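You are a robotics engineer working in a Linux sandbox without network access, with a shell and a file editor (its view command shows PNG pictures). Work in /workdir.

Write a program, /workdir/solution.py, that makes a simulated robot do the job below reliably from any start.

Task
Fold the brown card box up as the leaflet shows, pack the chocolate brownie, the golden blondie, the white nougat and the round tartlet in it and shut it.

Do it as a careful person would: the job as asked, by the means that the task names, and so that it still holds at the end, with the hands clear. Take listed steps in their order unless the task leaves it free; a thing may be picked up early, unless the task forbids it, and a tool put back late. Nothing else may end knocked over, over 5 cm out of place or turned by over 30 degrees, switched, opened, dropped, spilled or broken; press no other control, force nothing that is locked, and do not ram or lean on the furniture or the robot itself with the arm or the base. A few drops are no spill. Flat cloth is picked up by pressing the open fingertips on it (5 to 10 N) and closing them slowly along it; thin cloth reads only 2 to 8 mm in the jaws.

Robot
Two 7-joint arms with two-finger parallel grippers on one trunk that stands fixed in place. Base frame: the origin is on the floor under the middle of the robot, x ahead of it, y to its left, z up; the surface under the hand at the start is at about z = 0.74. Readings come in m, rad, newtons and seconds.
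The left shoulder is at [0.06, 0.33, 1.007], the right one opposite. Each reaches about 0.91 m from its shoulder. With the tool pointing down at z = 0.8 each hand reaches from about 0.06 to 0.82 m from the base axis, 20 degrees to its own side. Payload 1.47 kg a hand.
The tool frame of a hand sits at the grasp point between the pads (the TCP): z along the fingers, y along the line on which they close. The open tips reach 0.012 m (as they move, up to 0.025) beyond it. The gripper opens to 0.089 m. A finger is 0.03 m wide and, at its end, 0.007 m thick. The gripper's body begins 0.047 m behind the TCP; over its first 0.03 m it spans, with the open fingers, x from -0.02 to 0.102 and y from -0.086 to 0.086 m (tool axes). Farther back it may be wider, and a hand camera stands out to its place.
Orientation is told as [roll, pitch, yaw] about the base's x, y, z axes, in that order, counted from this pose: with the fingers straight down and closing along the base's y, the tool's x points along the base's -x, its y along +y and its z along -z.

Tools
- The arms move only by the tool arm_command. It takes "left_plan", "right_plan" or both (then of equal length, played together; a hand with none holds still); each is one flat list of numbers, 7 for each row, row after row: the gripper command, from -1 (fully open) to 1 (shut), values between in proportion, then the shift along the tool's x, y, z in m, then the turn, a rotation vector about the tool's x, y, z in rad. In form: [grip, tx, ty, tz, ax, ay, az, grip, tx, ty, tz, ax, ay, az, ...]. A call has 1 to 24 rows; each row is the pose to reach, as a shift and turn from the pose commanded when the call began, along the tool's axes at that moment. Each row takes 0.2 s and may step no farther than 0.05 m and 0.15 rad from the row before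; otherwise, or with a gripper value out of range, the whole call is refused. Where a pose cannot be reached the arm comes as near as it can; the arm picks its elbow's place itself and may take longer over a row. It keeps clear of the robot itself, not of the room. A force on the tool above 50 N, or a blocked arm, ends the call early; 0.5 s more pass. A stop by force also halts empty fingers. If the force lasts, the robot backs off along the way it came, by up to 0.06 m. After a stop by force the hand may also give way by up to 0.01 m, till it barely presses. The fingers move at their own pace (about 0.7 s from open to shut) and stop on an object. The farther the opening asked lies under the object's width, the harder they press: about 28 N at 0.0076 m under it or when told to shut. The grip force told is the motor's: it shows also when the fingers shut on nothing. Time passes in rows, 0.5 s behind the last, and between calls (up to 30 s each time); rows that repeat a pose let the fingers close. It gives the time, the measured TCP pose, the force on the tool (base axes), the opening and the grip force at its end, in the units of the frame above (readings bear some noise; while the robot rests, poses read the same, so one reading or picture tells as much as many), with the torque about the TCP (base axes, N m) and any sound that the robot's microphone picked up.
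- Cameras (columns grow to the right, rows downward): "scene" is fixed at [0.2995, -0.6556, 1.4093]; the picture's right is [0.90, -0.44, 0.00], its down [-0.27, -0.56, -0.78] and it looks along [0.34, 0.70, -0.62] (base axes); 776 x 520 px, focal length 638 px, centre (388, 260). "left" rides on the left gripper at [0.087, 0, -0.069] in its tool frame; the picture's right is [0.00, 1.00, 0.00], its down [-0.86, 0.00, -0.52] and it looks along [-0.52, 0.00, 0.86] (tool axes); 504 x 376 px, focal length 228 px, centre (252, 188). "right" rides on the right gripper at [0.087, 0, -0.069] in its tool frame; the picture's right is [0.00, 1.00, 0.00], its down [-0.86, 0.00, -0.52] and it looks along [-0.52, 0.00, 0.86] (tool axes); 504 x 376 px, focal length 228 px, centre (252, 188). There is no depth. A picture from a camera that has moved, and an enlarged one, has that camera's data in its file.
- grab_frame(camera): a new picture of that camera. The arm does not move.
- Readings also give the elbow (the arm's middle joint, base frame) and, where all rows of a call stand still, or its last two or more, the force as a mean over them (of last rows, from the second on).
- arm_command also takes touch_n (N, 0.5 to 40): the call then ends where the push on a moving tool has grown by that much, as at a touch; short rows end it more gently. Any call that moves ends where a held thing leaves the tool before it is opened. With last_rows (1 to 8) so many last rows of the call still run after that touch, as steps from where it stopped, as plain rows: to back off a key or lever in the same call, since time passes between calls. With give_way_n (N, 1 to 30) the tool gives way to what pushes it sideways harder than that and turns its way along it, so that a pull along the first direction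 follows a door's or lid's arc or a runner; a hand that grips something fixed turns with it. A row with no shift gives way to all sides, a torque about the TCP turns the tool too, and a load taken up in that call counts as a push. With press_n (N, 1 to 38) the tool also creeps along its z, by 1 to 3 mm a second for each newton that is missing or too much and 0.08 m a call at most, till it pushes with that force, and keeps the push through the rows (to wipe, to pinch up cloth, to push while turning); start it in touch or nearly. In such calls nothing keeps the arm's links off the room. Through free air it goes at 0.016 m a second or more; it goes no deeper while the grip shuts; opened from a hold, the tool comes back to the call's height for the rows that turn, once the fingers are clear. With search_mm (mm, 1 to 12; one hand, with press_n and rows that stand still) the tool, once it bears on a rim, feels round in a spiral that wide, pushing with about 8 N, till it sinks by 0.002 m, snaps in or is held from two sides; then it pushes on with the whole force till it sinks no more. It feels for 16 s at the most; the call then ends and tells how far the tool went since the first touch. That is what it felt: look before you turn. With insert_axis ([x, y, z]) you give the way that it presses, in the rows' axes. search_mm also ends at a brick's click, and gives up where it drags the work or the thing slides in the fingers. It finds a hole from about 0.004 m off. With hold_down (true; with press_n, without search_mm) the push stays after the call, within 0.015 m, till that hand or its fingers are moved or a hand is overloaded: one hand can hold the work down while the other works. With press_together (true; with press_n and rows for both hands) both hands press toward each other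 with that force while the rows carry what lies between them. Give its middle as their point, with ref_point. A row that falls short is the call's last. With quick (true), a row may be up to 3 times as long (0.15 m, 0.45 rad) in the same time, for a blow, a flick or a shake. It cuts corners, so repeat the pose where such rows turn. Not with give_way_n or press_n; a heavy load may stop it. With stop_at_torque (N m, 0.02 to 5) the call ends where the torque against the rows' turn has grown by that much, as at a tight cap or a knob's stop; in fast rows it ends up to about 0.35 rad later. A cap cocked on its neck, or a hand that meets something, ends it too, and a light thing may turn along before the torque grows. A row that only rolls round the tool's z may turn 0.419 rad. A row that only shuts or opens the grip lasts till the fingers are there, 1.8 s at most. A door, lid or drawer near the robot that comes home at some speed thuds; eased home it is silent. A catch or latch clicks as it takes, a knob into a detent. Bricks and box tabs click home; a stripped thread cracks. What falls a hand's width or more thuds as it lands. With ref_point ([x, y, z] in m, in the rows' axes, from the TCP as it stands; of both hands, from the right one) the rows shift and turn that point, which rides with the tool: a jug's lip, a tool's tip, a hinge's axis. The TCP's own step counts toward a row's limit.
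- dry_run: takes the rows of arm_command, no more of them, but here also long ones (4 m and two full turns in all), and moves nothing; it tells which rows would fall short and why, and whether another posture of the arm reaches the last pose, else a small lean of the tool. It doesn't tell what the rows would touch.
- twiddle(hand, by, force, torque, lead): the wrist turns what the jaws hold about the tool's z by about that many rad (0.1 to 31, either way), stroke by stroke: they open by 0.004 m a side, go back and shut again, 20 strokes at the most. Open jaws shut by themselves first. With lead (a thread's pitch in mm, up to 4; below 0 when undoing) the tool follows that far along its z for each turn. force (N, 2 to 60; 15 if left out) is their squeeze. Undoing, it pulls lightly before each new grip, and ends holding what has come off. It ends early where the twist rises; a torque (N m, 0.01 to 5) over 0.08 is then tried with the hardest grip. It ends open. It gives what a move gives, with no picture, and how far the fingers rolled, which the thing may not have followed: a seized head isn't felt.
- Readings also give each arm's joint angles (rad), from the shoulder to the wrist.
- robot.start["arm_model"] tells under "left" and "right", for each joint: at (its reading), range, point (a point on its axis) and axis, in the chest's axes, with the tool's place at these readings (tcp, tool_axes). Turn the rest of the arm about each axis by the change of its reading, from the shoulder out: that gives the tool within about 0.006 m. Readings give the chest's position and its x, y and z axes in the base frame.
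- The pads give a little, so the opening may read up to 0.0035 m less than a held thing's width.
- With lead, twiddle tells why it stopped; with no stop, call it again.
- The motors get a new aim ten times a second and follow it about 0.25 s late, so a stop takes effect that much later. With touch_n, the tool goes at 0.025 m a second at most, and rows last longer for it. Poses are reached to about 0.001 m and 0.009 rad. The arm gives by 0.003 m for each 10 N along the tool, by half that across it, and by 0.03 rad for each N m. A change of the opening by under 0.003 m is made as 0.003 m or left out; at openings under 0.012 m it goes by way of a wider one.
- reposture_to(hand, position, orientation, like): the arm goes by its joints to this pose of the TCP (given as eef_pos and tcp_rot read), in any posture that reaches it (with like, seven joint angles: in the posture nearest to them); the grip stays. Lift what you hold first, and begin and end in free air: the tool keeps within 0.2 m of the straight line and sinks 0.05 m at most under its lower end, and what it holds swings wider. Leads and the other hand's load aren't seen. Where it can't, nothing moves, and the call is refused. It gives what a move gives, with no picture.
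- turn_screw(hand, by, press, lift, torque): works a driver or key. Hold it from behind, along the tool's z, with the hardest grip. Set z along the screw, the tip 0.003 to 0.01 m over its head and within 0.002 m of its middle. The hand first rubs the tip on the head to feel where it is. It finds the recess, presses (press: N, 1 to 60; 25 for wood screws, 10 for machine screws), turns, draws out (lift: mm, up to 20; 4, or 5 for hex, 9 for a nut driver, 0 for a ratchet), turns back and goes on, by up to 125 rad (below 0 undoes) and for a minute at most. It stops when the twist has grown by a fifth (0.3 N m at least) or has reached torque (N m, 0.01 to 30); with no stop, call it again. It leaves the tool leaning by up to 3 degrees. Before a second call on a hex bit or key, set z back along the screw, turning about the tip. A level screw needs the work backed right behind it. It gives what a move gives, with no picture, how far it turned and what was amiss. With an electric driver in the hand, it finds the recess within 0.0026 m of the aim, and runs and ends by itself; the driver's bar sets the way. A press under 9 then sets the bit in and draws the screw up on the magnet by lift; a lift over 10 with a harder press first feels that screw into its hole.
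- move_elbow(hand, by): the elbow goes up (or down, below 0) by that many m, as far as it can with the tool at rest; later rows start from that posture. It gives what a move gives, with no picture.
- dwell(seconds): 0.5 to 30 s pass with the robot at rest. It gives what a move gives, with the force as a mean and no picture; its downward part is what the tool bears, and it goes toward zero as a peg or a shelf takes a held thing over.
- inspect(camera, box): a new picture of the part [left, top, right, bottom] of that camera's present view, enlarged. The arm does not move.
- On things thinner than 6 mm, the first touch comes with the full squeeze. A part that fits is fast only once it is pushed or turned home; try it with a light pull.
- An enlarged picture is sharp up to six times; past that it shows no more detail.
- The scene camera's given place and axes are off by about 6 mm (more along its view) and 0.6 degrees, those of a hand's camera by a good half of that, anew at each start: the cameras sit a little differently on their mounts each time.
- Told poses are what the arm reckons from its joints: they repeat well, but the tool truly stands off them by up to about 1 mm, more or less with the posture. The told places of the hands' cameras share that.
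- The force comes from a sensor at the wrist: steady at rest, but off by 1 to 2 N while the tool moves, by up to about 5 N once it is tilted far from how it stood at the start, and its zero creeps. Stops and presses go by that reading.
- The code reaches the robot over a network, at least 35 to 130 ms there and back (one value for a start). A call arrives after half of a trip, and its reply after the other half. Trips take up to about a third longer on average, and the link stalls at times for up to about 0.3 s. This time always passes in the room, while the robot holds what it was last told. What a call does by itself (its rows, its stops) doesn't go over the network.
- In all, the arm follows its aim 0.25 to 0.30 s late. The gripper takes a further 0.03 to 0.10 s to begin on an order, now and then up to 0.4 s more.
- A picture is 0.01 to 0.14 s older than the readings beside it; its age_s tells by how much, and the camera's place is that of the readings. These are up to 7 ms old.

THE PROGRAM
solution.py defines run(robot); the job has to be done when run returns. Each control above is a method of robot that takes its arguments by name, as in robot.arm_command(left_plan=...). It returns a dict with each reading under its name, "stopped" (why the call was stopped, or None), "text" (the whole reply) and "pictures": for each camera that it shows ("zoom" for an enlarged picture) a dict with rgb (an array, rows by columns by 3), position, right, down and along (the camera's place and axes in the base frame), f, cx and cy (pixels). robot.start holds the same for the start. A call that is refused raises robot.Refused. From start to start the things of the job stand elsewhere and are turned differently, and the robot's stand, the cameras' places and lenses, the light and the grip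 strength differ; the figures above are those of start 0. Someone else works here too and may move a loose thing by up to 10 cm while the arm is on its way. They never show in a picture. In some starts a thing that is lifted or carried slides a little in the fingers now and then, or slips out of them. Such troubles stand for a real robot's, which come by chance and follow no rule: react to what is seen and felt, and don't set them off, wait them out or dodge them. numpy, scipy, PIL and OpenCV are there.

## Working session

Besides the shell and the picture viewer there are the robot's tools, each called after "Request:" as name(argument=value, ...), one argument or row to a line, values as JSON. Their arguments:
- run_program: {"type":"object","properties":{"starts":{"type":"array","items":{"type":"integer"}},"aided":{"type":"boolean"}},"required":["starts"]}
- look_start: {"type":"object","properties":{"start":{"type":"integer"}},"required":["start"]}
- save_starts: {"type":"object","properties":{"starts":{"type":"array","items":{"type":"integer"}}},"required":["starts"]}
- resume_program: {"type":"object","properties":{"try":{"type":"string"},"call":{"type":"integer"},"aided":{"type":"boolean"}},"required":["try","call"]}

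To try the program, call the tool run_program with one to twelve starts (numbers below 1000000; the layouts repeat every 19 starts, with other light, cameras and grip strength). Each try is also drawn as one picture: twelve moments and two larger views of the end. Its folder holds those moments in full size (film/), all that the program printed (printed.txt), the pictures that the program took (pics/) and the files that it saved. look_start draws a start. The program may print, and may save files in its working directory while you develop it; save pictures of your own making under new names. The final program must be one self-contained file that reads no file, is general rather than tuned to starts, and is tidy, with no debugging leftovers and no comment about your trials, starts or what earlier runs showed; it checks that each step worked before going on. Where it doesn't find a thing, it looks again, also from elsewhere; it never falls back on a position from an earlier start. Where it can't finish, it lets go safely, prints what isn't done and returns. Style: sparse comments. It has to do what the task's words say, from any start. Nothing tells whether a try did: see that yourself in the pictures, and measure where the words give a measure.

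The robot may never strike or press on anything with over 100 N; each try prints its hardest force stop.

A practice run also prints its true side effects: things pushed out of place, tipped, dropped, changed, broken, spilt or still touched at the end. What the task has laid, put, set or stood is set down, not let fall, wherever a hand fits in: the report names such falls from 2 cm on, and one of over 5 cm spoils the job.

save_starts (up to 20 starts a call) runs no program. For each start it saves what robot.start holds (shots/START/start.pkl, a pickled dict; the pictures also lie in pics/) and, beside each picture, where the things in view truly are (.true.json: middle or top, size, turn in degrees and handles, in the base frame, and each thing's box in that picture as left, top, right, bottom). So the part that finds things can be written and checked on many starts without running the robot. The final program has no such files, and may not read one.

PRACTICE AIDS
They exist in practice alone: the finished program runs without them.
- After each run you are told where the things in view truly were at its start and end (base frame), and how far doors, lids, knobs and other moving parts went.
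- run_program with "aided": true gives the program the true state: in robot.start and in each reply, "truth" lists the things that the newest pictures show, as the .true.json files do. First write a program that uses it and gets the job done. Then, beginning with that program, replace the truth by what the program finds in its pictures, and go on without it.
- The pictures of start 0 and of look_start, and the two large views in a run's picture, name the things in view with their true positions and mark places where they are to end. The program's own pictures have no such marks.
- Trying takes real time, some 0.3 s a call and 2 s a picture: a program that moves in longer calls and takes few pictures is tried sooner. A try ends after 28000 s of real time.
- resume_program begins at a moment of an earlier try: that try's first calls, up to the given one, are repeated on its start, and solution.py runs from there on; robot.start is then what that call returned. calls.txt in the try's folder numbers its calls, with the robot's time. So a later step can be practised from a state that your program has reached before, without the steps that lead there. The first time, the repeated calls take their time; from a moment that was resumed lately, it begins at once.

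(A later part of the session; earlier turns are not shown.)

```bash
cd /workdir; cat dev/a0.py dev/a1.py
```

```text
"""Fold the card box from its flat blank, pack the four bakes in it and shut it."""
import math
import re
from contextlib import suppress

import cv2
import numpy as np
from scipy.ndimage import maximum_filter1d
from scipy.optimize import least_squares
from scipy.spatial.transform import Rotation as Rot

X, Y, Z = np.eye(3)
TABLE = 0.74
DOWN = np.diag([-1.0, 1.0, -1.0])
OPEN = 0.0888
HALF_FINGER = 0.015
CAMERA = np.array([0.087, 0, -0.069])
HANDS = ('left', 'right')
SHOULDER = {'left': (0.06, 0.33), 'right': (0.06, -0.33)}
STAY = (None, None, None)


class Failed(Exception):
    pass


# Geometry; all angles are in degrees.

def vec(*a):
    return np.array(a, float)


def norm(a):
    return float(np.linalg.norm(a))


def sin(deg):
    return math.sin(math.radians(deg))


def cos(deg):
    return math.cos(math.radians(deg))


def rot(axis, deg):
    return Rot.from_rotvec(axis / norm(axis) * math.radians(deg)).as_matrix()


def wrap(deg, about=0.0, period=360):
    return (deg - about + period / 2) % period - period / 2 + about


def heading(v):
    return math.degrees(math.atan2(v[1], v[0]))


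def toward(deg):
    return vec(cos(deg), sin(deg), 0)


def shares(n):
    return np.arange(1, n + 1) / n


def tip_reach(w):
    """How far the fingertips stand beyond the grasp point at an opening."""
    return float(np.interp(w, [0, 0.02, 0.04, 0.05, 0.06, 0.075, OPEN],
                           [0.0245, 0.0252, 0.0245, 0.0232, 0.0215, 0.0178, 0.0130]))


def upright(camera):
    """Tool axes with the fingers down and the camera toward a heading."""
    return rot(Z, camera + 180) @ DOWN


def lean_to(direction, deg):
    """The turn that tips the hand's back from the vertical toward a level direction."""
    return rot(np.cross(Z, direction), deg)


def split(R):
    """Tool axes as a lean (rotation vector) and the heading of the camera."""
    axis = np.cross(Z, -R[:, 2])
    lean = axis / max(norm(axis), 1e-9) * math.atan2(norm(axis), -R[2, 2])
    return lean, heading(Rot.from_rotvec(-lean).apply(R[:, 0]))


class Frame:
    def __init__(self, origin, yaw):
        self.put(origin, yaw)

    def put(self, origin, yaw):
        self.o, self.yaw, self.R = np.array(origin, float), yaw, rot(Z, yaw)

    def at(self, p):
        return self.o + np.asarray(p) @ self.R.T

    def local(self, p):
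        return (p - self.o) @ self.R

    def pose(self, tip, R, w, pad=None):
        """The hand pose that puts the middle of the tips, or the pad edge of the finger toward `pad`, at `tip`."""
        p = np.asarray(tip, float) - R[:, 2] * tip_reach(w)
        if pad is not None:
            p = p - R[:, 1] * math.copysign(w / 2, R[:, 1] @ pad)
        return self.at(p), self.R @ R, w


def pinned(point, place, yaw, tip=0.0):
    """The frame that has its own `point` at `place`, tipped about its x axis."""
    F = Frame(place, yaw)
    F.R = F.R @ rot(X, tip)
    F.o = F.at(-point)
    return F


# The arms

class Rig:
    """Both arms, driven by ways: lists of (position, axes, opening) in the base frame, None for no change."""

    def __init__(self, robot):
        self.robot, self.last, self.clicks = robot, robot.start, 0
        self.cmd = {h: [*self.pose(h), self.width(h)] for h in HANDS}
        self.mount = {h: np.zeros(6) for h in HANDS}

    def note(self, reply):
        self.last = reply
        self.clicks += sum(line.count('click') for line in reply['text'].splitlines() if line.startswith('heard'))

    def pose(self, h):
        return np.array(self.last[h + '_eef_pos']), Rot.from_euler('xyz', self.last[h + '_tcp_rot']).as_matrix() @ DOWN

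    def force(self, h):
        return np.array(self.last[h + '_ft_force'])

    def width(self, h):
        return self.last[h + '_grip_width']

    def squeeze(self, h):
        return self.last[h + '_grip_force']

    def holds(self, h):
        for _ in range(2):
            if self.squeeze(h) < 0.7:
                self.wait(0.5)
        return self.squeeze(h) >= 0.7

    def sync(self, h):
        self.cmd[h][:2] = self.pose(h)

    def rows(self, h, way, step):
        p, R, w = self.cmd[h]
        out = []
        for q, S, v in way:
            q, S, v = p if q is None else q, R if S is None else S, w if v is None else v
            turn = Rot.from_matrix(R.T @ S).as_rotvec()
            for t in shares(max(1, math.ceil(max(norm(q - p) / step, norm(turn) / 0.14) - 1e-6))):
                out.append((p + (q - p) * t, R @ Rot.from_rotvec(turn * t).as_matrix(), w + (v - w) * t))
            p, R, w = q, S, v
        return out

    def plan(self, h, rows):
        p, R, _ = self.cmd[h]
        return [float(x) for q, S, w in rows
                for x in (np.clip(1 - 2 * w / OPEN, -1, 1), *(R.T @ (q - p)), *Rot.from_matrix(R.T @ S).as_rotvec())]

    def go(self, ways, step=0.04, holding=None, **options):
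        """Play the ways of one or both hands; true if a touch that was asked for ended them."""
        for _ in range(60):
            if holding and not self.holds(holding):
                raise Failed('a thing has slipped out of the fingers')
            plans = {h: self.rows(h, way, step) for h, way in ways.items()}
            wide = any(np.trace(self.cmd[h][1].T @ row[1]) < -0.7 for h in plans for row in plans[h][:24])
            n = min(max(map(len, plans.values())), 18 if wide else 24)
            part = {h: (rows + rows[-1:] * n)[:n] for h, rows in plans.items()}
            self.note(self.robot.arm_command(**{h + '_plan': self.plan(h, rows) for h, rows in part.items()}, **options))
            text, why, short = self.last['text'], self.last['stopped'], 0
            row = re.search(r'row (\d+)', why or '')
            n = min(n, int(row.group(1))) if row else n
            for h, rows in part.items():
                self.cmd[h] = list(rows[n - 1])
                if why or h + ' hand out of reach' in text:
                    self.sync(h)
                    short = max(short, norm(self.cmd[h][0] - rows[-1][0]))
            # A stop also ends the push of a hand that was holding the work down.
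            relaxed = {h: [tuple(self.cmd[h])] for h in HANDS
                       if why and h not in ways and norm(self.cmd[h][0] - self.pose(h)[0]) > 0.003}
            for h in relaxed:
                self.sync(h)
            if why and 'left the tool' not in why:
                if 'touch_n' in options:
                    return True
                raise Failed('a hand has run into something')
            if not why and all(len(rows) <= n for rows in plans.values()):
                if short > 0.012:
                    raise Failed('an arm does not reach')
                return False
            ways = {**relaxed, **{h: rows[n:] or rows[-1:] for h, rows in plans.items()}}
        raise Failed('a move does not come to its end')

    def move(self, h, *way, **options):
        return self.go({h: way}, **options)

    def shift(self, h, d, **options):
        return self.move(h, (self.cmd[h][0] + d, None, None), **options)

    def swing(self, h, goal):
        """A straight way to a pose, rolling the way round that the wrist has room for."""
        (p, R, w), (q, S, v) = self.cmd[h], goal
        (lean0, turn0), (lean1, turn1) = split(R), split(S)
        roll = math.degrees(self.last[h + '_joint angles'][6]) * (1 if h == 'left' else -1)
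        turn0 = wrap(turn0, heading(p[:2] - SHOULDER[h]) + roll)
        turn1 = wrap(turn1, heading(q[:2] - SHOULDER[h]))
        return [(p + (q - p) * t, Rot.from_rotvec(lean0 + (lean1 - lean0) * t).as_matrix() @ upright(turn0 + (turn1 - turn0) * t),
                 w + (v - w) * t) for t in shares(max(1, math.ceil(abs(turn1 - turn0) / 40)))]

    def travel(self, **goals):
        self.go({h: self.swing(h, goal) + [STAY] for h, goal in goals.items()})
        for h in goals:
            self.sync(h)

    def settle(self, **goals):
        """Travel through free air and take up the easy posture, out of which the arms wind themselves as they work."""
        self.rise()
        with suppress(Failed):
            self.travel(**goals)
        for h, (p, R, _) in goals.items():
            with suppress(self.robot.Refused):
                self.reposture(h, p, R)

    def rise(self, height=0.2):
        low = [h for h in HANDS if self.pose(h)[0][2] < TABLE + height - 0.01]
        if low:
            with suppress(Failed):
                self.go({h: [(vec(*self.pose(h)[0][:2], TABLE + height), None, None)] for h in low}, step=0.025)

    def back_off(self, h):
        """Let go and draw the hand back along its fingers."""
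        self.sync(h)
        p, R, _ = self.cmd[h]
        with suppress(Failed, self.robot.Refused):
            self.move(h, (None, None, min(OPEN, self.width(h) + 0.015)), STAY, STAY, (p - R[:, 2] * 0.06, None, None), step=0.015)

    def withdraw(self):
        for h in HANDS:
            self.back_off(h)
        self.rise()

    def stiffly(self, **goals):
        """Go to poses under load, making up for what the arms give."""
        self.go({h: [goal, STAY] for h, goal in goals.items()}, step=0.006)
        self.go({h: [(2 * p - self.pose(h)[0], None, None)] for h, (p, _, _) in goals.items()}, step=0.006)

    def give(self, h, force):
        """How far the command has to lead the hand for it to push with `force`."""
        r = self.cmd[h][0] - (*SHOULDER[h], 1.007)
        along = r * (r @ force) / (r @ r)
        return 0.00035 * along + 0.0021 * (r @ r) * (force - along)

    def bear(self, h, force, zero, within=2.0):
        """With the hand in touch, bring its push to `force`; gives the push reached."""
        for _ in range(6):
            missing = force - (zero - self.force(h))
            if norm(missing) < within:
                break
            self.shift(h, 0.9 * self.give(h, missing), step=0.006)
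        return zero - self.force(h)

    def wait(self, seconds):
        self.note(self.robot.dwell(seconds=seconds))

    def reposture(self, h, p, R):
        self.last = self.robot.reposture_to(hand=h, position=list(map(float, p)), like=[-0.5, 0.5, 0.8, 1.6, -0.4, 1.3, 0.0],
                                            orientation=Rot.from_matrix(R @ DOWN).as_euler('xyz').tolist())
        self.sync(h)

    def picture(self, h, box):
        if box:
            return self.robot.inspect(camera=h, box=box)['pictures']['zoom']
        return self.robot.grab_frame(camera=h)['pictures'][h]

    def look(self, h, box=None, masked=True):
        return View(self.picture(h, box), self.mount[h], self.width(h) if masked else None)


def looking(target, camera, height, lean=0.0, w=OPEN):
    """A hand pose whose camera stands `height` over `target` and shows it clear of the fingers."""
    R = lean_to(-toward(camera), lean) @ upright(camera)
    return target + height * (Z + toward(camera) * sin(16 - lean)) - R @ CAMERA, R, w


# The blank, in the frame of its base: x to the right, y toward the lid.

HALF_X, HALF_Y, EAR_Y, WALL, RIM, CARD = 0.0865, 0.0765, 0.0732, 0.045, 0.0068, 0.003
INNER, LID, LID_X, FLAP = 0.0455, 0.1433, 0.0822, 0.037
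MIDDLE = vec(0, 0.06, 0)
TOE = vec(0, -HALF_Y - CARD / 2, 0)
OUTLINE = np.array([(s * x, y, 0) for s in (-1, 1)
                    for x, y in ((0.08, -0.176), (0.132, -0.131), (0.132, 0.126), (0.12, 0.24), (0.065, 0.302))])

# How a line looks: the contrast of a dark line, of a cut edge's dots or, below 0, of a change of shade
SCORE, CUT, CORNER = 0.04, 0.1, -0.08

# name: parent, middle of the crease, way out from it, length, half width
PANELS = {'front': (None, (0, -HALF_Y), -Y, WALL, 0.083),
          'rim': ('front', (0, -HALF_Y - WALL), -Y, RIM, 0.083),
          'inner': ('rim', (0, -HALF_Y - WALL - RIM), -Y, INNER, 0.08),
          'back': (None, (0, HALF_Y), Y, WALL, 0.083),
          'lid': ('back', (0, HALF_Y + WALL), Y, LID, LID_X),
          'tuck': ('lid', (0, HALF_Y + WALL + LID), Y, FLAP, 0.076),
          **{('side', s): (None, (s * HALF_X, 0), s * X, WALL, 0.074) for s in (-1, 1)},
          **{('wing', s): ('lid', (s * LID_X, 0.2), s * X, FLAP, 0.055) for s in (-1, 1)},
          **{('ear', s, e): (('side', s), (s * (HALF_X + WALL / 2), e * EAR_Y), e * Y, 0.055, 0.02)
             for s in (-1, 1) for e in (-1, 1)}}


def unfold(folds):
    """Each panel's crease middle, way out, way along the crease and inward normal."""
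    moved, out = {None: (np.eye(3), np.zeros(3))}, {}
    for name, (parent, middle, way, _, _) in PANELS.items():
        (R, t), hinge, axis = moved[parent], vec(*middle, CARD / 2), np.cross(way, Z)
        S = R @ rot(axis, folds.get(name, 0))
        moved[name] = S, R @ hinge + t - S @ hinge
        out[name] = R @ hinge + t, S @ way, S @ axis, S @ Z
    return out


def strokes(middle, along, half, look):
    n = max(1, round(half / 0.009))
    return [np.r_[middle + along * half * u, along, look] for u in (2 * np.arange(n) + 1) / n - 1]


def edge_lines(folds, name):
    """Strokes on the cut edge that is on top of a side wall or an ear, else on the outside of a panel's crease."""
    panels, (parent, _, _, length, half) = unfold(folds), PANELS[name]
    hinge, way, along, normal = panels[name]
    if name[0] == 'side':
        return strokes(hinge + way * (length - 0.0005), along, half, CUT)
    if name[0] == 'ear':
        return strokes(hinge + way * 0.022 + panels[parent][1] * 0.0201, way, 0.014, CUT) * 2
    corner = normal + (panels[parent][3] if parent else Z)
    return strokes(hinge - corner / norm(corner) * 0.0018, along, half - 0.004, CORNER)


def box_lines(folds):
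    """Short strokes (place, direction, look) on the parts whose place is certain."""
    out = []
    for name, (hinge, _, along, normal) in unfold(folds).items():
        if not folds.get(name) and normal[2] > 0.99 and name not in ('rim', 'inner'):
            line = strokes(hinge + normal * CARD / 2, along, PANELS[name][4] - 0.003, SCORE)
            out += [s for s in line if name != 'front' or not 0.022 < abs(s[0]) < 0.068]
    raised = [name for name in folds if name[0] in ('side', 'ear') and folds[name] > 70]
    if 'front' in folds:
        raised += ['front', 'rim', 'inner'] + ['back', 'lid', 'tuck'] * ('lid' in folds)
    out += [line for name in raised for line in edge_lines(folds, name)]
    return np.array(out)


def unhidden(lines, folds, eye):
    """Which strokes no raised panel hides from a point."""
    P, seen = lines[:, :3], np.ones(len(lines), bool)
    for name, (hinge, way, along, normal) in unfold(folds).items():
        if hinge[2] + way[2] * 0.01 > CARD:
            t = (hinge - P) @ normal / ((eye - P) @ normal)
            hit = P + t[:, None] * (eye - P) - hinge
            u, v = hit @ way, hit @ along
            seen &= ~((t > 0) & (t < 1) & (u > -0.001) & (u < PANELS[name][3] - 0.001) & (np.abs(v) < PANELS[name][4]))
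    return seen
```

```bash
cd /workdir; cat dev/a2.py dev/a3.py dev/a4.py
```

```text
# Seeing

FINE = 0.0004


class View:
    def __init__(self, picture, mount=np.zeros(6), opening=None):
        self.f, self.middle = picture['f'], vec(picture['cx'], picture['cy']) - 0.5
        self.told = np.array(picture['position']), np.column_stack([picture[k] for k in ('right', 'down', 'along')])
        self.remount(mount)
        self.colour = np.log(np.asarray(picture['rgb'], 'f4') + 10)
        if opening is not None:
            self.colour[self.fingers(opening)] = np.nan
        self.grey = self.colour.mean(2)

    def remount(self, mount):
        p, R = self.told
        self.p, self.R = p + R @ mount[:3], R @ Rot.from_rotvec(mount[3:]).as_matrix()

    def fingers(self, w):
        mask, axes = np.zeros(self.colour.shape[:2], 'u1'), np.array([(0, 1, 0), (-0.857, 0, -0.515), (-0.515, 0, 0.857)])
        for s in (-1, 1):
            corners = [(x, s * (w / 2 + y), tip_reach(w) + z) for x in (-0.02, 0.02)
                       for y, z in ((-0.004, 0.003), (0.011, 0.003), (0.026, -0.046), (-0.004, -0.075), (0.06, -0.075))]
            q = (corners - CAMERA) @ axes.T
            cv2.fillConvexPoly(mask, cv2.convexHull((q[:, :2] / q[:, 2:] * self.f + self.middle).astype('i4')), 1)
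        mask[round(self.middle[1] + 0.715 * self.f):] = 1
        return mask > 0

    def pixel(self, P):
        q = (P - self.p) @ self.R
        return q[..., :2] / np.maximum(q[..., 2:], 1e-3) * self.f + self.middle

    def around(self, P):
        """The part of the picture to enlarge for a closer look at a point."""
        size = vec(*self.grey.shape[::-1])
        middle = np.clip(self.pixel(P), 0.28 * size, 0.72 * size)
        return [round(x) for x in (*(middle - 0.28 * size), *(middle + 0.28 * size))]

    def ray(self, uv):
        return np.concatenate([(uv - self.middle) / self.f, np.ones_like(uv[..., :1])], -1) @ self.R.T

    def sample(self, image, P):
        """The image's values at points of the room; NaN where it does not show them."""
        uv = np.clip(self.pixel(P), -9, 9999).astype('f4')
        values = cv2.remap(image, uv.reshape(len(uv), -1, 2), None, cv2.INTER_LINEAR, borderValue=(np.nan,) * 3)
        return values.reshape(uv.shape[:-1] + image.shape[2:])


def grid(middle, half, step, z):
    x, y = (middle[i] + step * np.arange(-round(half / step), round(half / step) + 1) for i in (0, 1))
    return np.stack(np.meshgrid(x, y, [z], indexing='ij'), -1)[:, :, 0]


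def blur(image, sigma):
    return cv2.GaussianBlur(image, (2 * math.ceil(2 * sigma) + 1,) * 2, sigma)


def search(view, folds, middle, half, yaws, step=0.003):
    """The place and turn, within `half` of `middle`, at which the most lines of the box show."""
    n, pad, lines = 2 * round(half / step) + 1, round(0.29 / step), box_lines(folds)
    layers, images = {}, (blur(view.grey, 0.7), -blur(np.abs(view.grey - blur(view.grey, 1.2)), 0.7))
    for z, cut in {(line[2].round(3), line[6] == CUT) for line in lines}:
        flat = blur(view.sample(images[int(cut)], grid(middle, (n // 2 + pad) * step, step, TABLE + z)), 0.8)
        layers[z, cut] = [np.nan_to_num(cv2.Sobel(flat, -1, i, j)) for i, j in ((0, 1), (1, 0), (0, 2), (1, 1), (2, 0))]
    best = -np.inf, None
    for yaw in yaws:
        F = Frame((*middle[:2], TABLE), yaw)
        total, shown = np.zeros((n, n), 'f4'), {}
        for line in lines[unhidden(lines, folds, F.local(view.p))] if folds else lines:
            z, (a, b, _), look = line[2].round(3), F.R @ line[3:6], line[6]
            key = z, round(abs(line[3]), 1), look
            if key not in shown:
                x, y, xx, xy, yy = layers[z, look == CUT]
                ridge = (b * b - a * a) * (xx - yy) - 4 * a * b * xy if look > 0 else (abs(a * y - b * x) - abs(a * x + b * y)) / 4
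                shown[key] = np.clip(ridge / (1.5 * abs(look)), -1, 1).astype('f4')
            i, j = np.round((F.R @ line[:3])[:2] / step).astype(int) + pad
            total += shown[key][i:i + n, j:j + n]
        i, j = np.unravel_index(total.argmax(), total.shape)
        if total[i, j] > best[0]:
            best = total[i, j], Frame(F.o + step * vec(i - n // 2, j - n // 2, 0), yaw)
    return best[1]


def evidence(view, B, lines, folds, gate):
    """The strokes in view, the directions across them, and how well a line shows at each offset up to `gate`."""
    P, T = B.at(lines[:, :3]), lines[:, 3:6] @ B.R.T
    N = np.cross(T, P - view.p)
    N /= np.linalg.norm(N, axis=1)[:, None]
    k, flank = round(gate / FINE), 11
    u, v = FINE * np.arange(-k - flank - 4, k + flank + 5), np.linspace(-0.008, 0.008, 17)
    strips = view.sample(view.grey, P[:, None, None] + u[:, None, None] * N[:, None, None] + v[:, None] * T[:, None, None])
    profile = np.where(lines[:, 6:] == CUT, -np.abs(strips[..., 3:] - strips[..., :-3]).mean(2), strips.mean(2))
    smooth = np.lib.stride_tricks.sliding_window_view(profile, 9, 1) @ np.hanning(11)[1:-1] / 5
    at = lambda shift: smooth[:, flank + shift:flank + shift + 2 * k + 1]
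    ridge = np.minimum((at(-flank) + at(flank)) / 2 - at(0), 4 * (np.minimum(at(-flank), at(flank)) - at(0)))
    strength = np.where(lines[:, 6:] > 0, ridge, np.abs(at(2) - at(-2))) / np.abs(lines[:, 6:])
    seen, strength = np.isfinite(strength[:, k]) & unhidden(lines, folds, B.local(view.p)), np.nan_to_num(strength)
    peaks = np.tanh(np.maximum(strength, 0)) * (strength == maximum_filter1d(strength, 9))
    spread = np.exp(-0.5 * (np.subtract.outer(*[np.arange(2 * k + 1)] * 2) * FINE / 0.0012) ** 2)
    return lines[seen], N[seen], (peaks[seen, None] * spread).max(2)


def nudged(B, x):
    return Frame(B.o + (x[0], x[1], 0), B.yaw + 300 * x[2])


def refine(views, B, folds):
    """The frame near B that lays the box's lines on those of the pictures, and how well they fit both ways (1 at most)."""
    lines = box_lines(folds)
    for half in (0.01, 0.002):
        moves = np.stack(np.meshgrid(*[np.linspace(-half, half, 17)] * 3), -1).reshape(-1, 3)
        L, N, shown = map(np.concatenate, zip(*[evidence(view, B, lines, folds, 2 * half) for view in views]))
        effect = np.c_[N[:, :2], np.cross(B.at(L[:, :3]) - B.o, N)[:, 2] * math.radians(300)]
        offsets = np.round(moves @ effect.T / FINE).astype(int) + shown.shape[1] // 2
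        fits = shown[np.arange(len(L)), np.clip(offsets, 0, shown.shape[1] - 1)]
        i = np.argmax(fits.sum(1) - np.sum((moves / 0.006) ** 2, 1))
        B, across = nudged(B, moves[i]), np.abs(L[:, 3]) > 0.7
    return B, math.sqrt(math.prod(fits[i, group].sum() / max(8, group.sum()) for group in (across, ~across)))


def showing(views, B, folds, names):
    """How well the edges of the named panels show where these folds put them (1 at most)."""
    lines = np.array([line for name in names for line in edge_lines(folds, name)])
    shown = [evidence(view, B, lines, folds, 0.004)[2] for view in views]
    return sum(s[:, s.shape[1] // 2].sum() for s in shown) / max(len(lines), sum(map(len, shown)))


def gauge(views, B, name, angles, edges=None):
    """Note and give the fold at which a panel's edges show best; 0 if they show at none."""
    fit, angle = max((showing(views, B, {**B.folds, name: a}, edges or [name]), a) for a in angles)
    B.folds[name] = angle if fit > 0.3 else 0
    return B.folds[name]


def matches(view, B, lines):
    """The strokes that show in the picture, and their pixels."""
    L, N, shown = evidence(view, B, lines, {}, 0.004)
    offsets, clear = FINE * (shown.argmax(1) - shown.shape[1] // 2), shown.max(1) > 0.5
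    return L[clear], view.pixel(B.at(L[:, :3]) + N * offsets[:, None])[clear]


def misses(view, B, lines, uv):
    N = np.cross(lines[:, 3:6] @ B.R.T, view.ray(uv))
    return np.sum((B.at(lines[:, :3]) - view.p) * N, 1) / np.linalg.norm(N, axis=1)


def fit_mounts(views, B):
    """The blank's frame and how the cameras really sit, from (hand, view) pairs of the flat blank."""
    lines, found = box_lines({}), []
    for h, view in views:
        C, _ = refine([view], search(view, {}, B.o, 0.021, B.yaw + np.arange(-4, 5)), {})
        found.append((h, view, *matches(view, C, lines)))

    def mounts(x):
        return dict(zip(HANDS, x[3:].reshape(2, 6)))

    def off(x):
        for h, view, _, _ in found:
            view.remount(mounts(x)[h])
        return np.concatenate([misses(view, nudged(B, x), L, uv) for _, view, L, uv in found]
                              + [x[3:] * np.tile(np.repeat((0.15, 0.1), 3), 2)])

    x = least_squares(off, np.zeros(15)).x
    x = least_squares(off, x, loss='cauchy', f_scale=0.001).x
    off(x)
    return nudged(B, x), mounts(x), min(np.mean(np.abs(misses(view, nudged(B, x), L, uv)) < 0.0013) for _, view, L, uv in found)


BOARD, FLOOR, BAKE_TOP = TABLE + 0.01, TABLE + CARD, 0.015
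# name: width, round or not, the mix of log colours that is about 1 higher on its top than around it
BAKES = {'chocolate brownie': (0.048, False, (-1, -1.5, 1.4)),
         'golden blondie': (0.048, False, (1.5, 1.5, -3)),
         'white nougat': (0.048, False, (-1.3, 0, 2.1)),
         'round tartlet': (0.052, True, (0.5, -2.7, 1))}
NUT_RING = np.array([0.012 * toward(a) + 0.017 * Z for a in range(0, 360, 18)])


def outline(is_round):
    """Points and outward normals on a square bake's edge, or on that of the tartlet's filling."""
    if is_round:
        N = np.array([toward(a) for a in range(0, 360, 18)])
        return 0.021 * N, N
    N = np.repeat([X, Y, -X, -Y], 5, 0)
    return 0.0237 * N + np.cross(Z, N) * np.tile(np.linspace(-0.018, 0.018, 5), 4)[:, None], N


def nuts(view, places):
    """How clearly the ring of five hazelnuts shows around each place (1 at most)."""
    ring = np.nan_to_num(view.sample(blur(view.colour, 1), places + NUT_RING))
    power = (np.abs(np.fft.rfft(ring, axis=1)) ** 2).sum(2)
    return power[:, 5] / (power[:, 1:].sum(1) + 0.2)


def spot_bake(view, name, middle, half, foot=BOARD):
    """Where within `half` of `middle` a bake's outline fits best, and how well (1 at most)."""
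    _, is_round, mix = BAKES[name]
    tone, (edge, normals), yaw = view.colour @ np.array(mix, 'f4'), outline(is_round), 0
    pixel = norm(view.p - (*middle[:2], foot)) / view.f
    for half, step, turn, by_nuts in ((half, 0.004, 15, 0.4), (0.004, 0.001, 3, 0), (0.001, 0.00033, 1, 0)):
        places, gap, fits = grid(middle, half, step, foot).reshape(-1, 1, 3), max(0.75 * step, 1.2 * pixel, 0.001), []
        soft, bonus = blur(tone, max(0.5, 0.5 * gap / pixel)), by_nuts * nuts(view, places)
        for a in [0] if is_round else yaw + turn * np.arange(-3, 4):
            P, N = places + edge @ rot(Z, a).T, normals @ rot(Z, a).T
            P[..., 2] += BAKE_TOP * (is_round | (np.sum(N * (view.p - P), -1) < 0))
            contrast = np.nan_to_num(view.sample(soft, P - N * gap) - view.sample(soft, P + N * gap))
            score = np.maximum(-0.3, np.tanh(2 * contrast)).mean(1) + bonus
            fits.append((score.max(), a, places[score.argmax(), 0]))
        score, yaw, middle = max(fits, key=lambda fit: fit[0])
    return Frame(middle, yaw), score


def unmoved(before, after, F):
    """Whether a bake's top shows in a second view where it did in the first."""
    top, area = (np.nan_to_num(view.sample(blur(view.grey, 1), grid(F.o, half, 0.001, F.o[2] + BAKE_TOP + 0.003)))
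                 for view, half in ((before, 0.016), (after, 0.022)))
    return cv2.matchTemplate(area, top, cv2.TM_CCOEFF_NORMED).max() > 0.45


def free_depth(views):
    """The x of the table's near edge and of the leaflet's foot, where the wood's warm colour ends."""
    G = grid((0.6, -0.1), 0.384, 0.004, TABLE)
    warm = np.array([view.sample(blur(view.colour[..., 0] - view.colour[..., 2], 1), G) for view in views])
    steps = np.clip(warm[:, 4:84] - warm[:, :80], -0.15, 0.15)
    i = np.argmax(np.nansum(steps, (0, 2)) / (np.isfinite(steps).sum((0, 2)) + 20)) + 2
    edge = G[i, 0, 0]
    pallor = np.fmin(*[np.nanmedian(shown[i + 3:i + 60]) - shown for shown in warm])
    far = G[((pallor > 0.17) & (G[..., 1] < 0.02) & (G[..., 0] > edge + 0.45)).sum(1) > 8, 0, 0]
    return edge, far.min() if len(far) else edge + 0.53


def floor_view(view, B):
    """The colours in the box on the level of a bake's top, in steps of 2 mm."""
    return view.sample(blur(view.colour, 1), B.at(grid((0, 0), 0.08, 0.002, CARD + BAKE_TOP)))


def landed(before, after):
    """Where in the box a bake has come to lie, from the change of hue between two floor views; None if nothing has."""
    change = np.nan_to_num(after - before - np.nanmedian(after - before, (0, 1))).std(2)
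    cover = cv2.blur(np.clip(change / 0.1, 0, 1).astype('f4'), (23, 23), borderType=cv2.BORDER_CONSTANT)
    i, j = np.unravel_index(cover.argmax(), cover.shape)
    return 0.002 * vec(i - 40, j - 40, 0) if cover.max() > 0.5 else None


# Finding things

PARKED = {'left': (vec(0.44, 0.2, 1.0), upright(0), OPEN), 'right': (vec(0.42, -0.46, 1.0), upright(0), OPEN)}
PLACES = (0.034, 0.033), (-0.034, 0.033), (0.034, -0.027), (-0.034, -0.027)


class Box(Frame):
    """The base of the box, its folds and free places, the room around it and where the bakes were last seen."""

    def __init__(self):
        super().__init__((0.55, -0.15, TABLE), -100)
        self.folds, self.bakes, self.free = {}, {}, list(PLACES)
        self.edge = self.far = self.side = self.floor = None


def apart(F, G):
    return norm(F.o - G.o) + 0.002 * abs(F.yaw - G.yaw)


def overview(g, **places):
    R = lean_to(-X, 30) @ upright(0)
    g.settle(**{h: (vec(*p, 1.1), R, OPEN) for h, p in places.items()})
    return [g.look(h) for h in places]


def find_box(g, B):
    """A faint sight of the box counts once it is seen at the same spot from another place."""
    faint = []
    for place in ((0.44, -0.2), (0.36, -0.3), (0.5, -0.1), (0.36, -0.1), (0.52, -0.25)):
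        view, = overview(g, right=place)
        F, fit = refine([view], search(view, B.folds, (place[0] + 0.09, place[1] + 0.04), 0.3, np.arange(-280, 80, 2)), B.folds)
        if fit > 0.42 or any(apart(F, G) < 0.02 for G in faint):
            return B.put(F.o, F.yaw)
        faint += [F] * (fit > 0.22)
    raise Failed('the box is not to be seen')


def find_bake(g, B, name, view=None):
    for place in ((0.44, 0.2), (0.36, 0.3), (0.5, 0.1), (0.4, 0.0)):
        view = view or overview(g, left=place)[0]
        F, fit = spot_bake(view, name, (B.edge + 0.31, place[1]), 0.29)
        if fit > 0.58:
            return F
        view = None
    raise Failed(f'the {name} is not to be seen')


def survey(g, B):
    for h, y in zip(HANDS, (0.25, -0.3)):
        g.reposture(h, (0.45, y, 1.0), upright(0))
    views = overview(g, left=(0.44, 0.2), right=(0.44, -0.2))
    B.edge, B.far = free_depth(views)
    B.bakes = {name: find_bake(g, B, name, views[0]) for name in BAKES}
    B.side = min(F.o[1] for F in B.bakes.values()) - 0.08
    find_box(g, B)


def above(B, hands=HANDS, camera=0, height=0.3):
    middle = B.at((0, -0.025 if 'lid' in B.folds else 0.02, 0))
    return {h: looking(middle + Y * y, camera, height, 10) for h, y in zip(hands, (0.12, -0.12))}


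def calibrate(g, B):
    for _ in range(3):
        views = []
        for camera, height in ((55, 0.24), (-60, 0.22), (0, 0.3)):
            g.travel(**above(B, HANDS, camera, height))
            views += [(h, g.look(h)) for h in HANDS]
        F, mounts, fit = fit_mounts(views, B)
        if fit > 0.6:
            g.mount = mounts
            return B.put(F.o, F.yaw)
        g.settle(left=PARKED['left'])
        find_box(g, B)
    raise Failed('the views of the blank do not agree')


def locate(views, B):
    """The best fit near the last place or anywhere around it; the walls leave the place along them open, so that is tried in steps."""
    guesses = B, search(views[0], B.folds, B.o, 0.12, B.yaw + np.arange(-40, 41, 2))
    fits = [refine(views, Frame(F.at(Y * y), F.yaw), B.folds) for F in guesses for y in np.linspace(-0.033, 0.033, 7)]
    return max(fits, key=lambda found: found[1] - min(0.12, 5 * apart(found[0], B)))


def view_box(g, B, hands=HANDS):
    """Look at the box from above and note where it is; gives the views."""
    for _ in range(4):
        g.settle(**above(B, hands))
        views = [g.look(h) for h in hands]
        views += [g.look(h, view.around(B.at(0.02 * Z))) for h, view in zip(hands, views)]
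        F, fit = locate(views, B)
        if fit < 0.35:
            g.settle(left=PARKED['left'])
            find_box(g, B)
            g.settle(right=PARKED['right'])
            continue
        off = apart(F, B)
        B.put(F.o, F.yaw)
        if off < 0.04:
            return views
    raise Failed('the box cannot be made out from above')


def approach(g, B, poses, hands=HANDS):
    """Take the hands to their poses over the box, and after it if it has been moved meanwhile."""
    for _ in range(3):
        g.travel(**poses())
        was, (F, fit) = Frame(B.o, B.yaw), refine([g.look(h) for h in hands], B, B.folds)
        if fit > 0.55 and apart(F, B) < 0.008:
            return
        view_box(g, B, hands)
        if apart(was, B) < 0.005:
            return g.travel(**poses())
        if 'front' not in B.folds:
            bring(g, B)
            view_box(g, B)
    raise Failed('the box does not stay in its place')


# Sliding the blank to where both hands can work on it

def work_place(B):
    """Lid away from the robot and clear of the board, with the far ear in the left arm's reach."""
    x, y = max(B.edge + 0.2, min(0.52, B.far - 0.32)), min(-0.13, B.side - 0.18)
    reach = math.sqrt(0.748 ** 2 - (y - 0.26) ** 2) - 0.08
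    return Frame((min(x, max(reach, B.edge + 0.11)), y, TABLE), float(np.interp(x, (0.43, 0.52, 0.64), (-112, -100, -95))))


def way_to(B, goal, share):
    """Frames along a share of the way, shifted off the board and the leaflet."""
    out = [Frame(B.o, B.yaw)]
    for t in np.linspace(0, share, 9):
        F = pinned(MIDDLE, B.at(MIDDLE) * (1 - t) + goal.at(MIDDLE) * t, B.yaw + (goal.yaw - B.yaw) * t)
        over = F.at(OUTLINE).max(0) - (max(B.far, goal.o[0] + 0.32) - 0.01, B.side - 0.01, np.inf)
        out.append(Frame(F.o - np.maximum(over, 0), F.yaw))
    return out


def pick_spots(B, frames):
    """Two small flat panels, far apart, that stay on the table and in reach."""
    spots = [hinge + way * PANELS[name][3] / 2 for name, (hinge, way, _, normal) in unfold(B.folds).items()
             if (name in ('inner', 'tuck') or name[0] in ('ear', 'wing')) and normal[2] > 0.99]
    best = -np.inf, None
    for a in spots:
        for b in spots:
            P, Q = (np.array([F.at(s)[:2] for F in frames]) for s in (a, b))
            far = np.array([np.linalg.norm(p - SHOULDER[h], axis=1) for h, p in zip(HANDS, (P, Q))])
            span, beside = norm(a - b), (P - Q)[:, 1].min()
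            way = np.linalg.norm(np.diff([P, Q], axis=1), axis=2).sum(1).max()
            fits = 0.3 < far.min() and far.max() < 0.8 and np.r_[P, Q][:, 0].min() > B.edge + 0.025
            if fits and span > 0.19 and beside > 0.05 and way < 0.16:
                best = max(best, (min(span, 0.3) + min(beside, 0.2) - 2 * max(0, far.max() - 0.68), (a, b)), key=lambda c: c[0])
    return best[1]


def fingertip(h, p):
    """The pose that sets the edge of the shut fingers on p."""
    away = vec(*(p[:2] - SHOULDER[h]), 0)
    R = lean_to(-away, np.interp(norm(away), (0.6, 0.8), (10, 27))) @ upright(heading(away))
    return p + R[:, 0] * HALF_FINGER - R[:, 2] * tip_reach(0), R, 0


def drag(g, B, goal):
    for share in (1, 0.8, 0.65, 0.5, 0.4, 0.3, 0.2, 0.12):
        frames = way_to(B, goal, share)
        spots = pick_spots(B, frames)
        if spots:
            break
    else:
        raise Failed('the blank is out of reach')
    at = lambda F, z: {h: fingertip(h, F.at(s) + Z * z) for h, s in zip(HANDS, spots)}
    g.travel(**at(B, 0.1))
    g.go({h: [pose] for h, pose in at(B, 0.012).items()}, step=0.025)
    zero = {h: g.force(h) for h in HANDS}
    g.go({h: [pose] for h, pose in at(B, 0.001).items()}, step=0.004)
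    lead = {}
    for h, pose in at(B, 0).items():
        g.bear(h, -8 * Z, zero[h])
        lead[h] = g.cmd[h][0] - pose[0]
    for F, G in zip(frames, frames[1:]):
        start, end = at(F, 0), at(G, 0)
        n = math.ceil(max(norm(end[h][0] - start[h][0]) for h in HANDS) / 0.012)
        if n:
            ways = {}
            for h in HANDS:
                (p, _, _), (q, R, _) = start[h], end[h]
                lead[h] += g.give(h, Z * (g.force(h) - zero[h] - 8 * Z)) * 0.7
                pull = g.give(h, 3 * (q - p) / max(norm(q - p), 0.01))
                turn = Rot.from_matrix(R @ g.cmd[h][1].T).as_rotvec()
                ways[h] = [(p + (q - p) * t + lead[h] + pull, Rot.from_rotvec(turn * t).as_matrix() @ g.cmd[h][1], 0) for t in shares(n)]
            g.go(ways)
            if max(norm((g.force(h) - zero[h])[:2]) for h in HANDS) > 14:
                break
    g.go({h: [(g.pose(h)[0] + Z * z, None, None) for z in (0.004, 0.1)] for h in HANDS})


def bring(g, B):
    goal = work_place(B)
    for _ in range(16):
        if abs(goal.yaw - B.yaw) < 5 and (np.abs(goal.o - B.o) < (0.011, 0.025, 1)).all():
            return
        drag(g, B, goal)
        g.settle(left=PARKED['left'])
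        find_box(g, B)
    raise Failed('the blank does not slide to its place')
```

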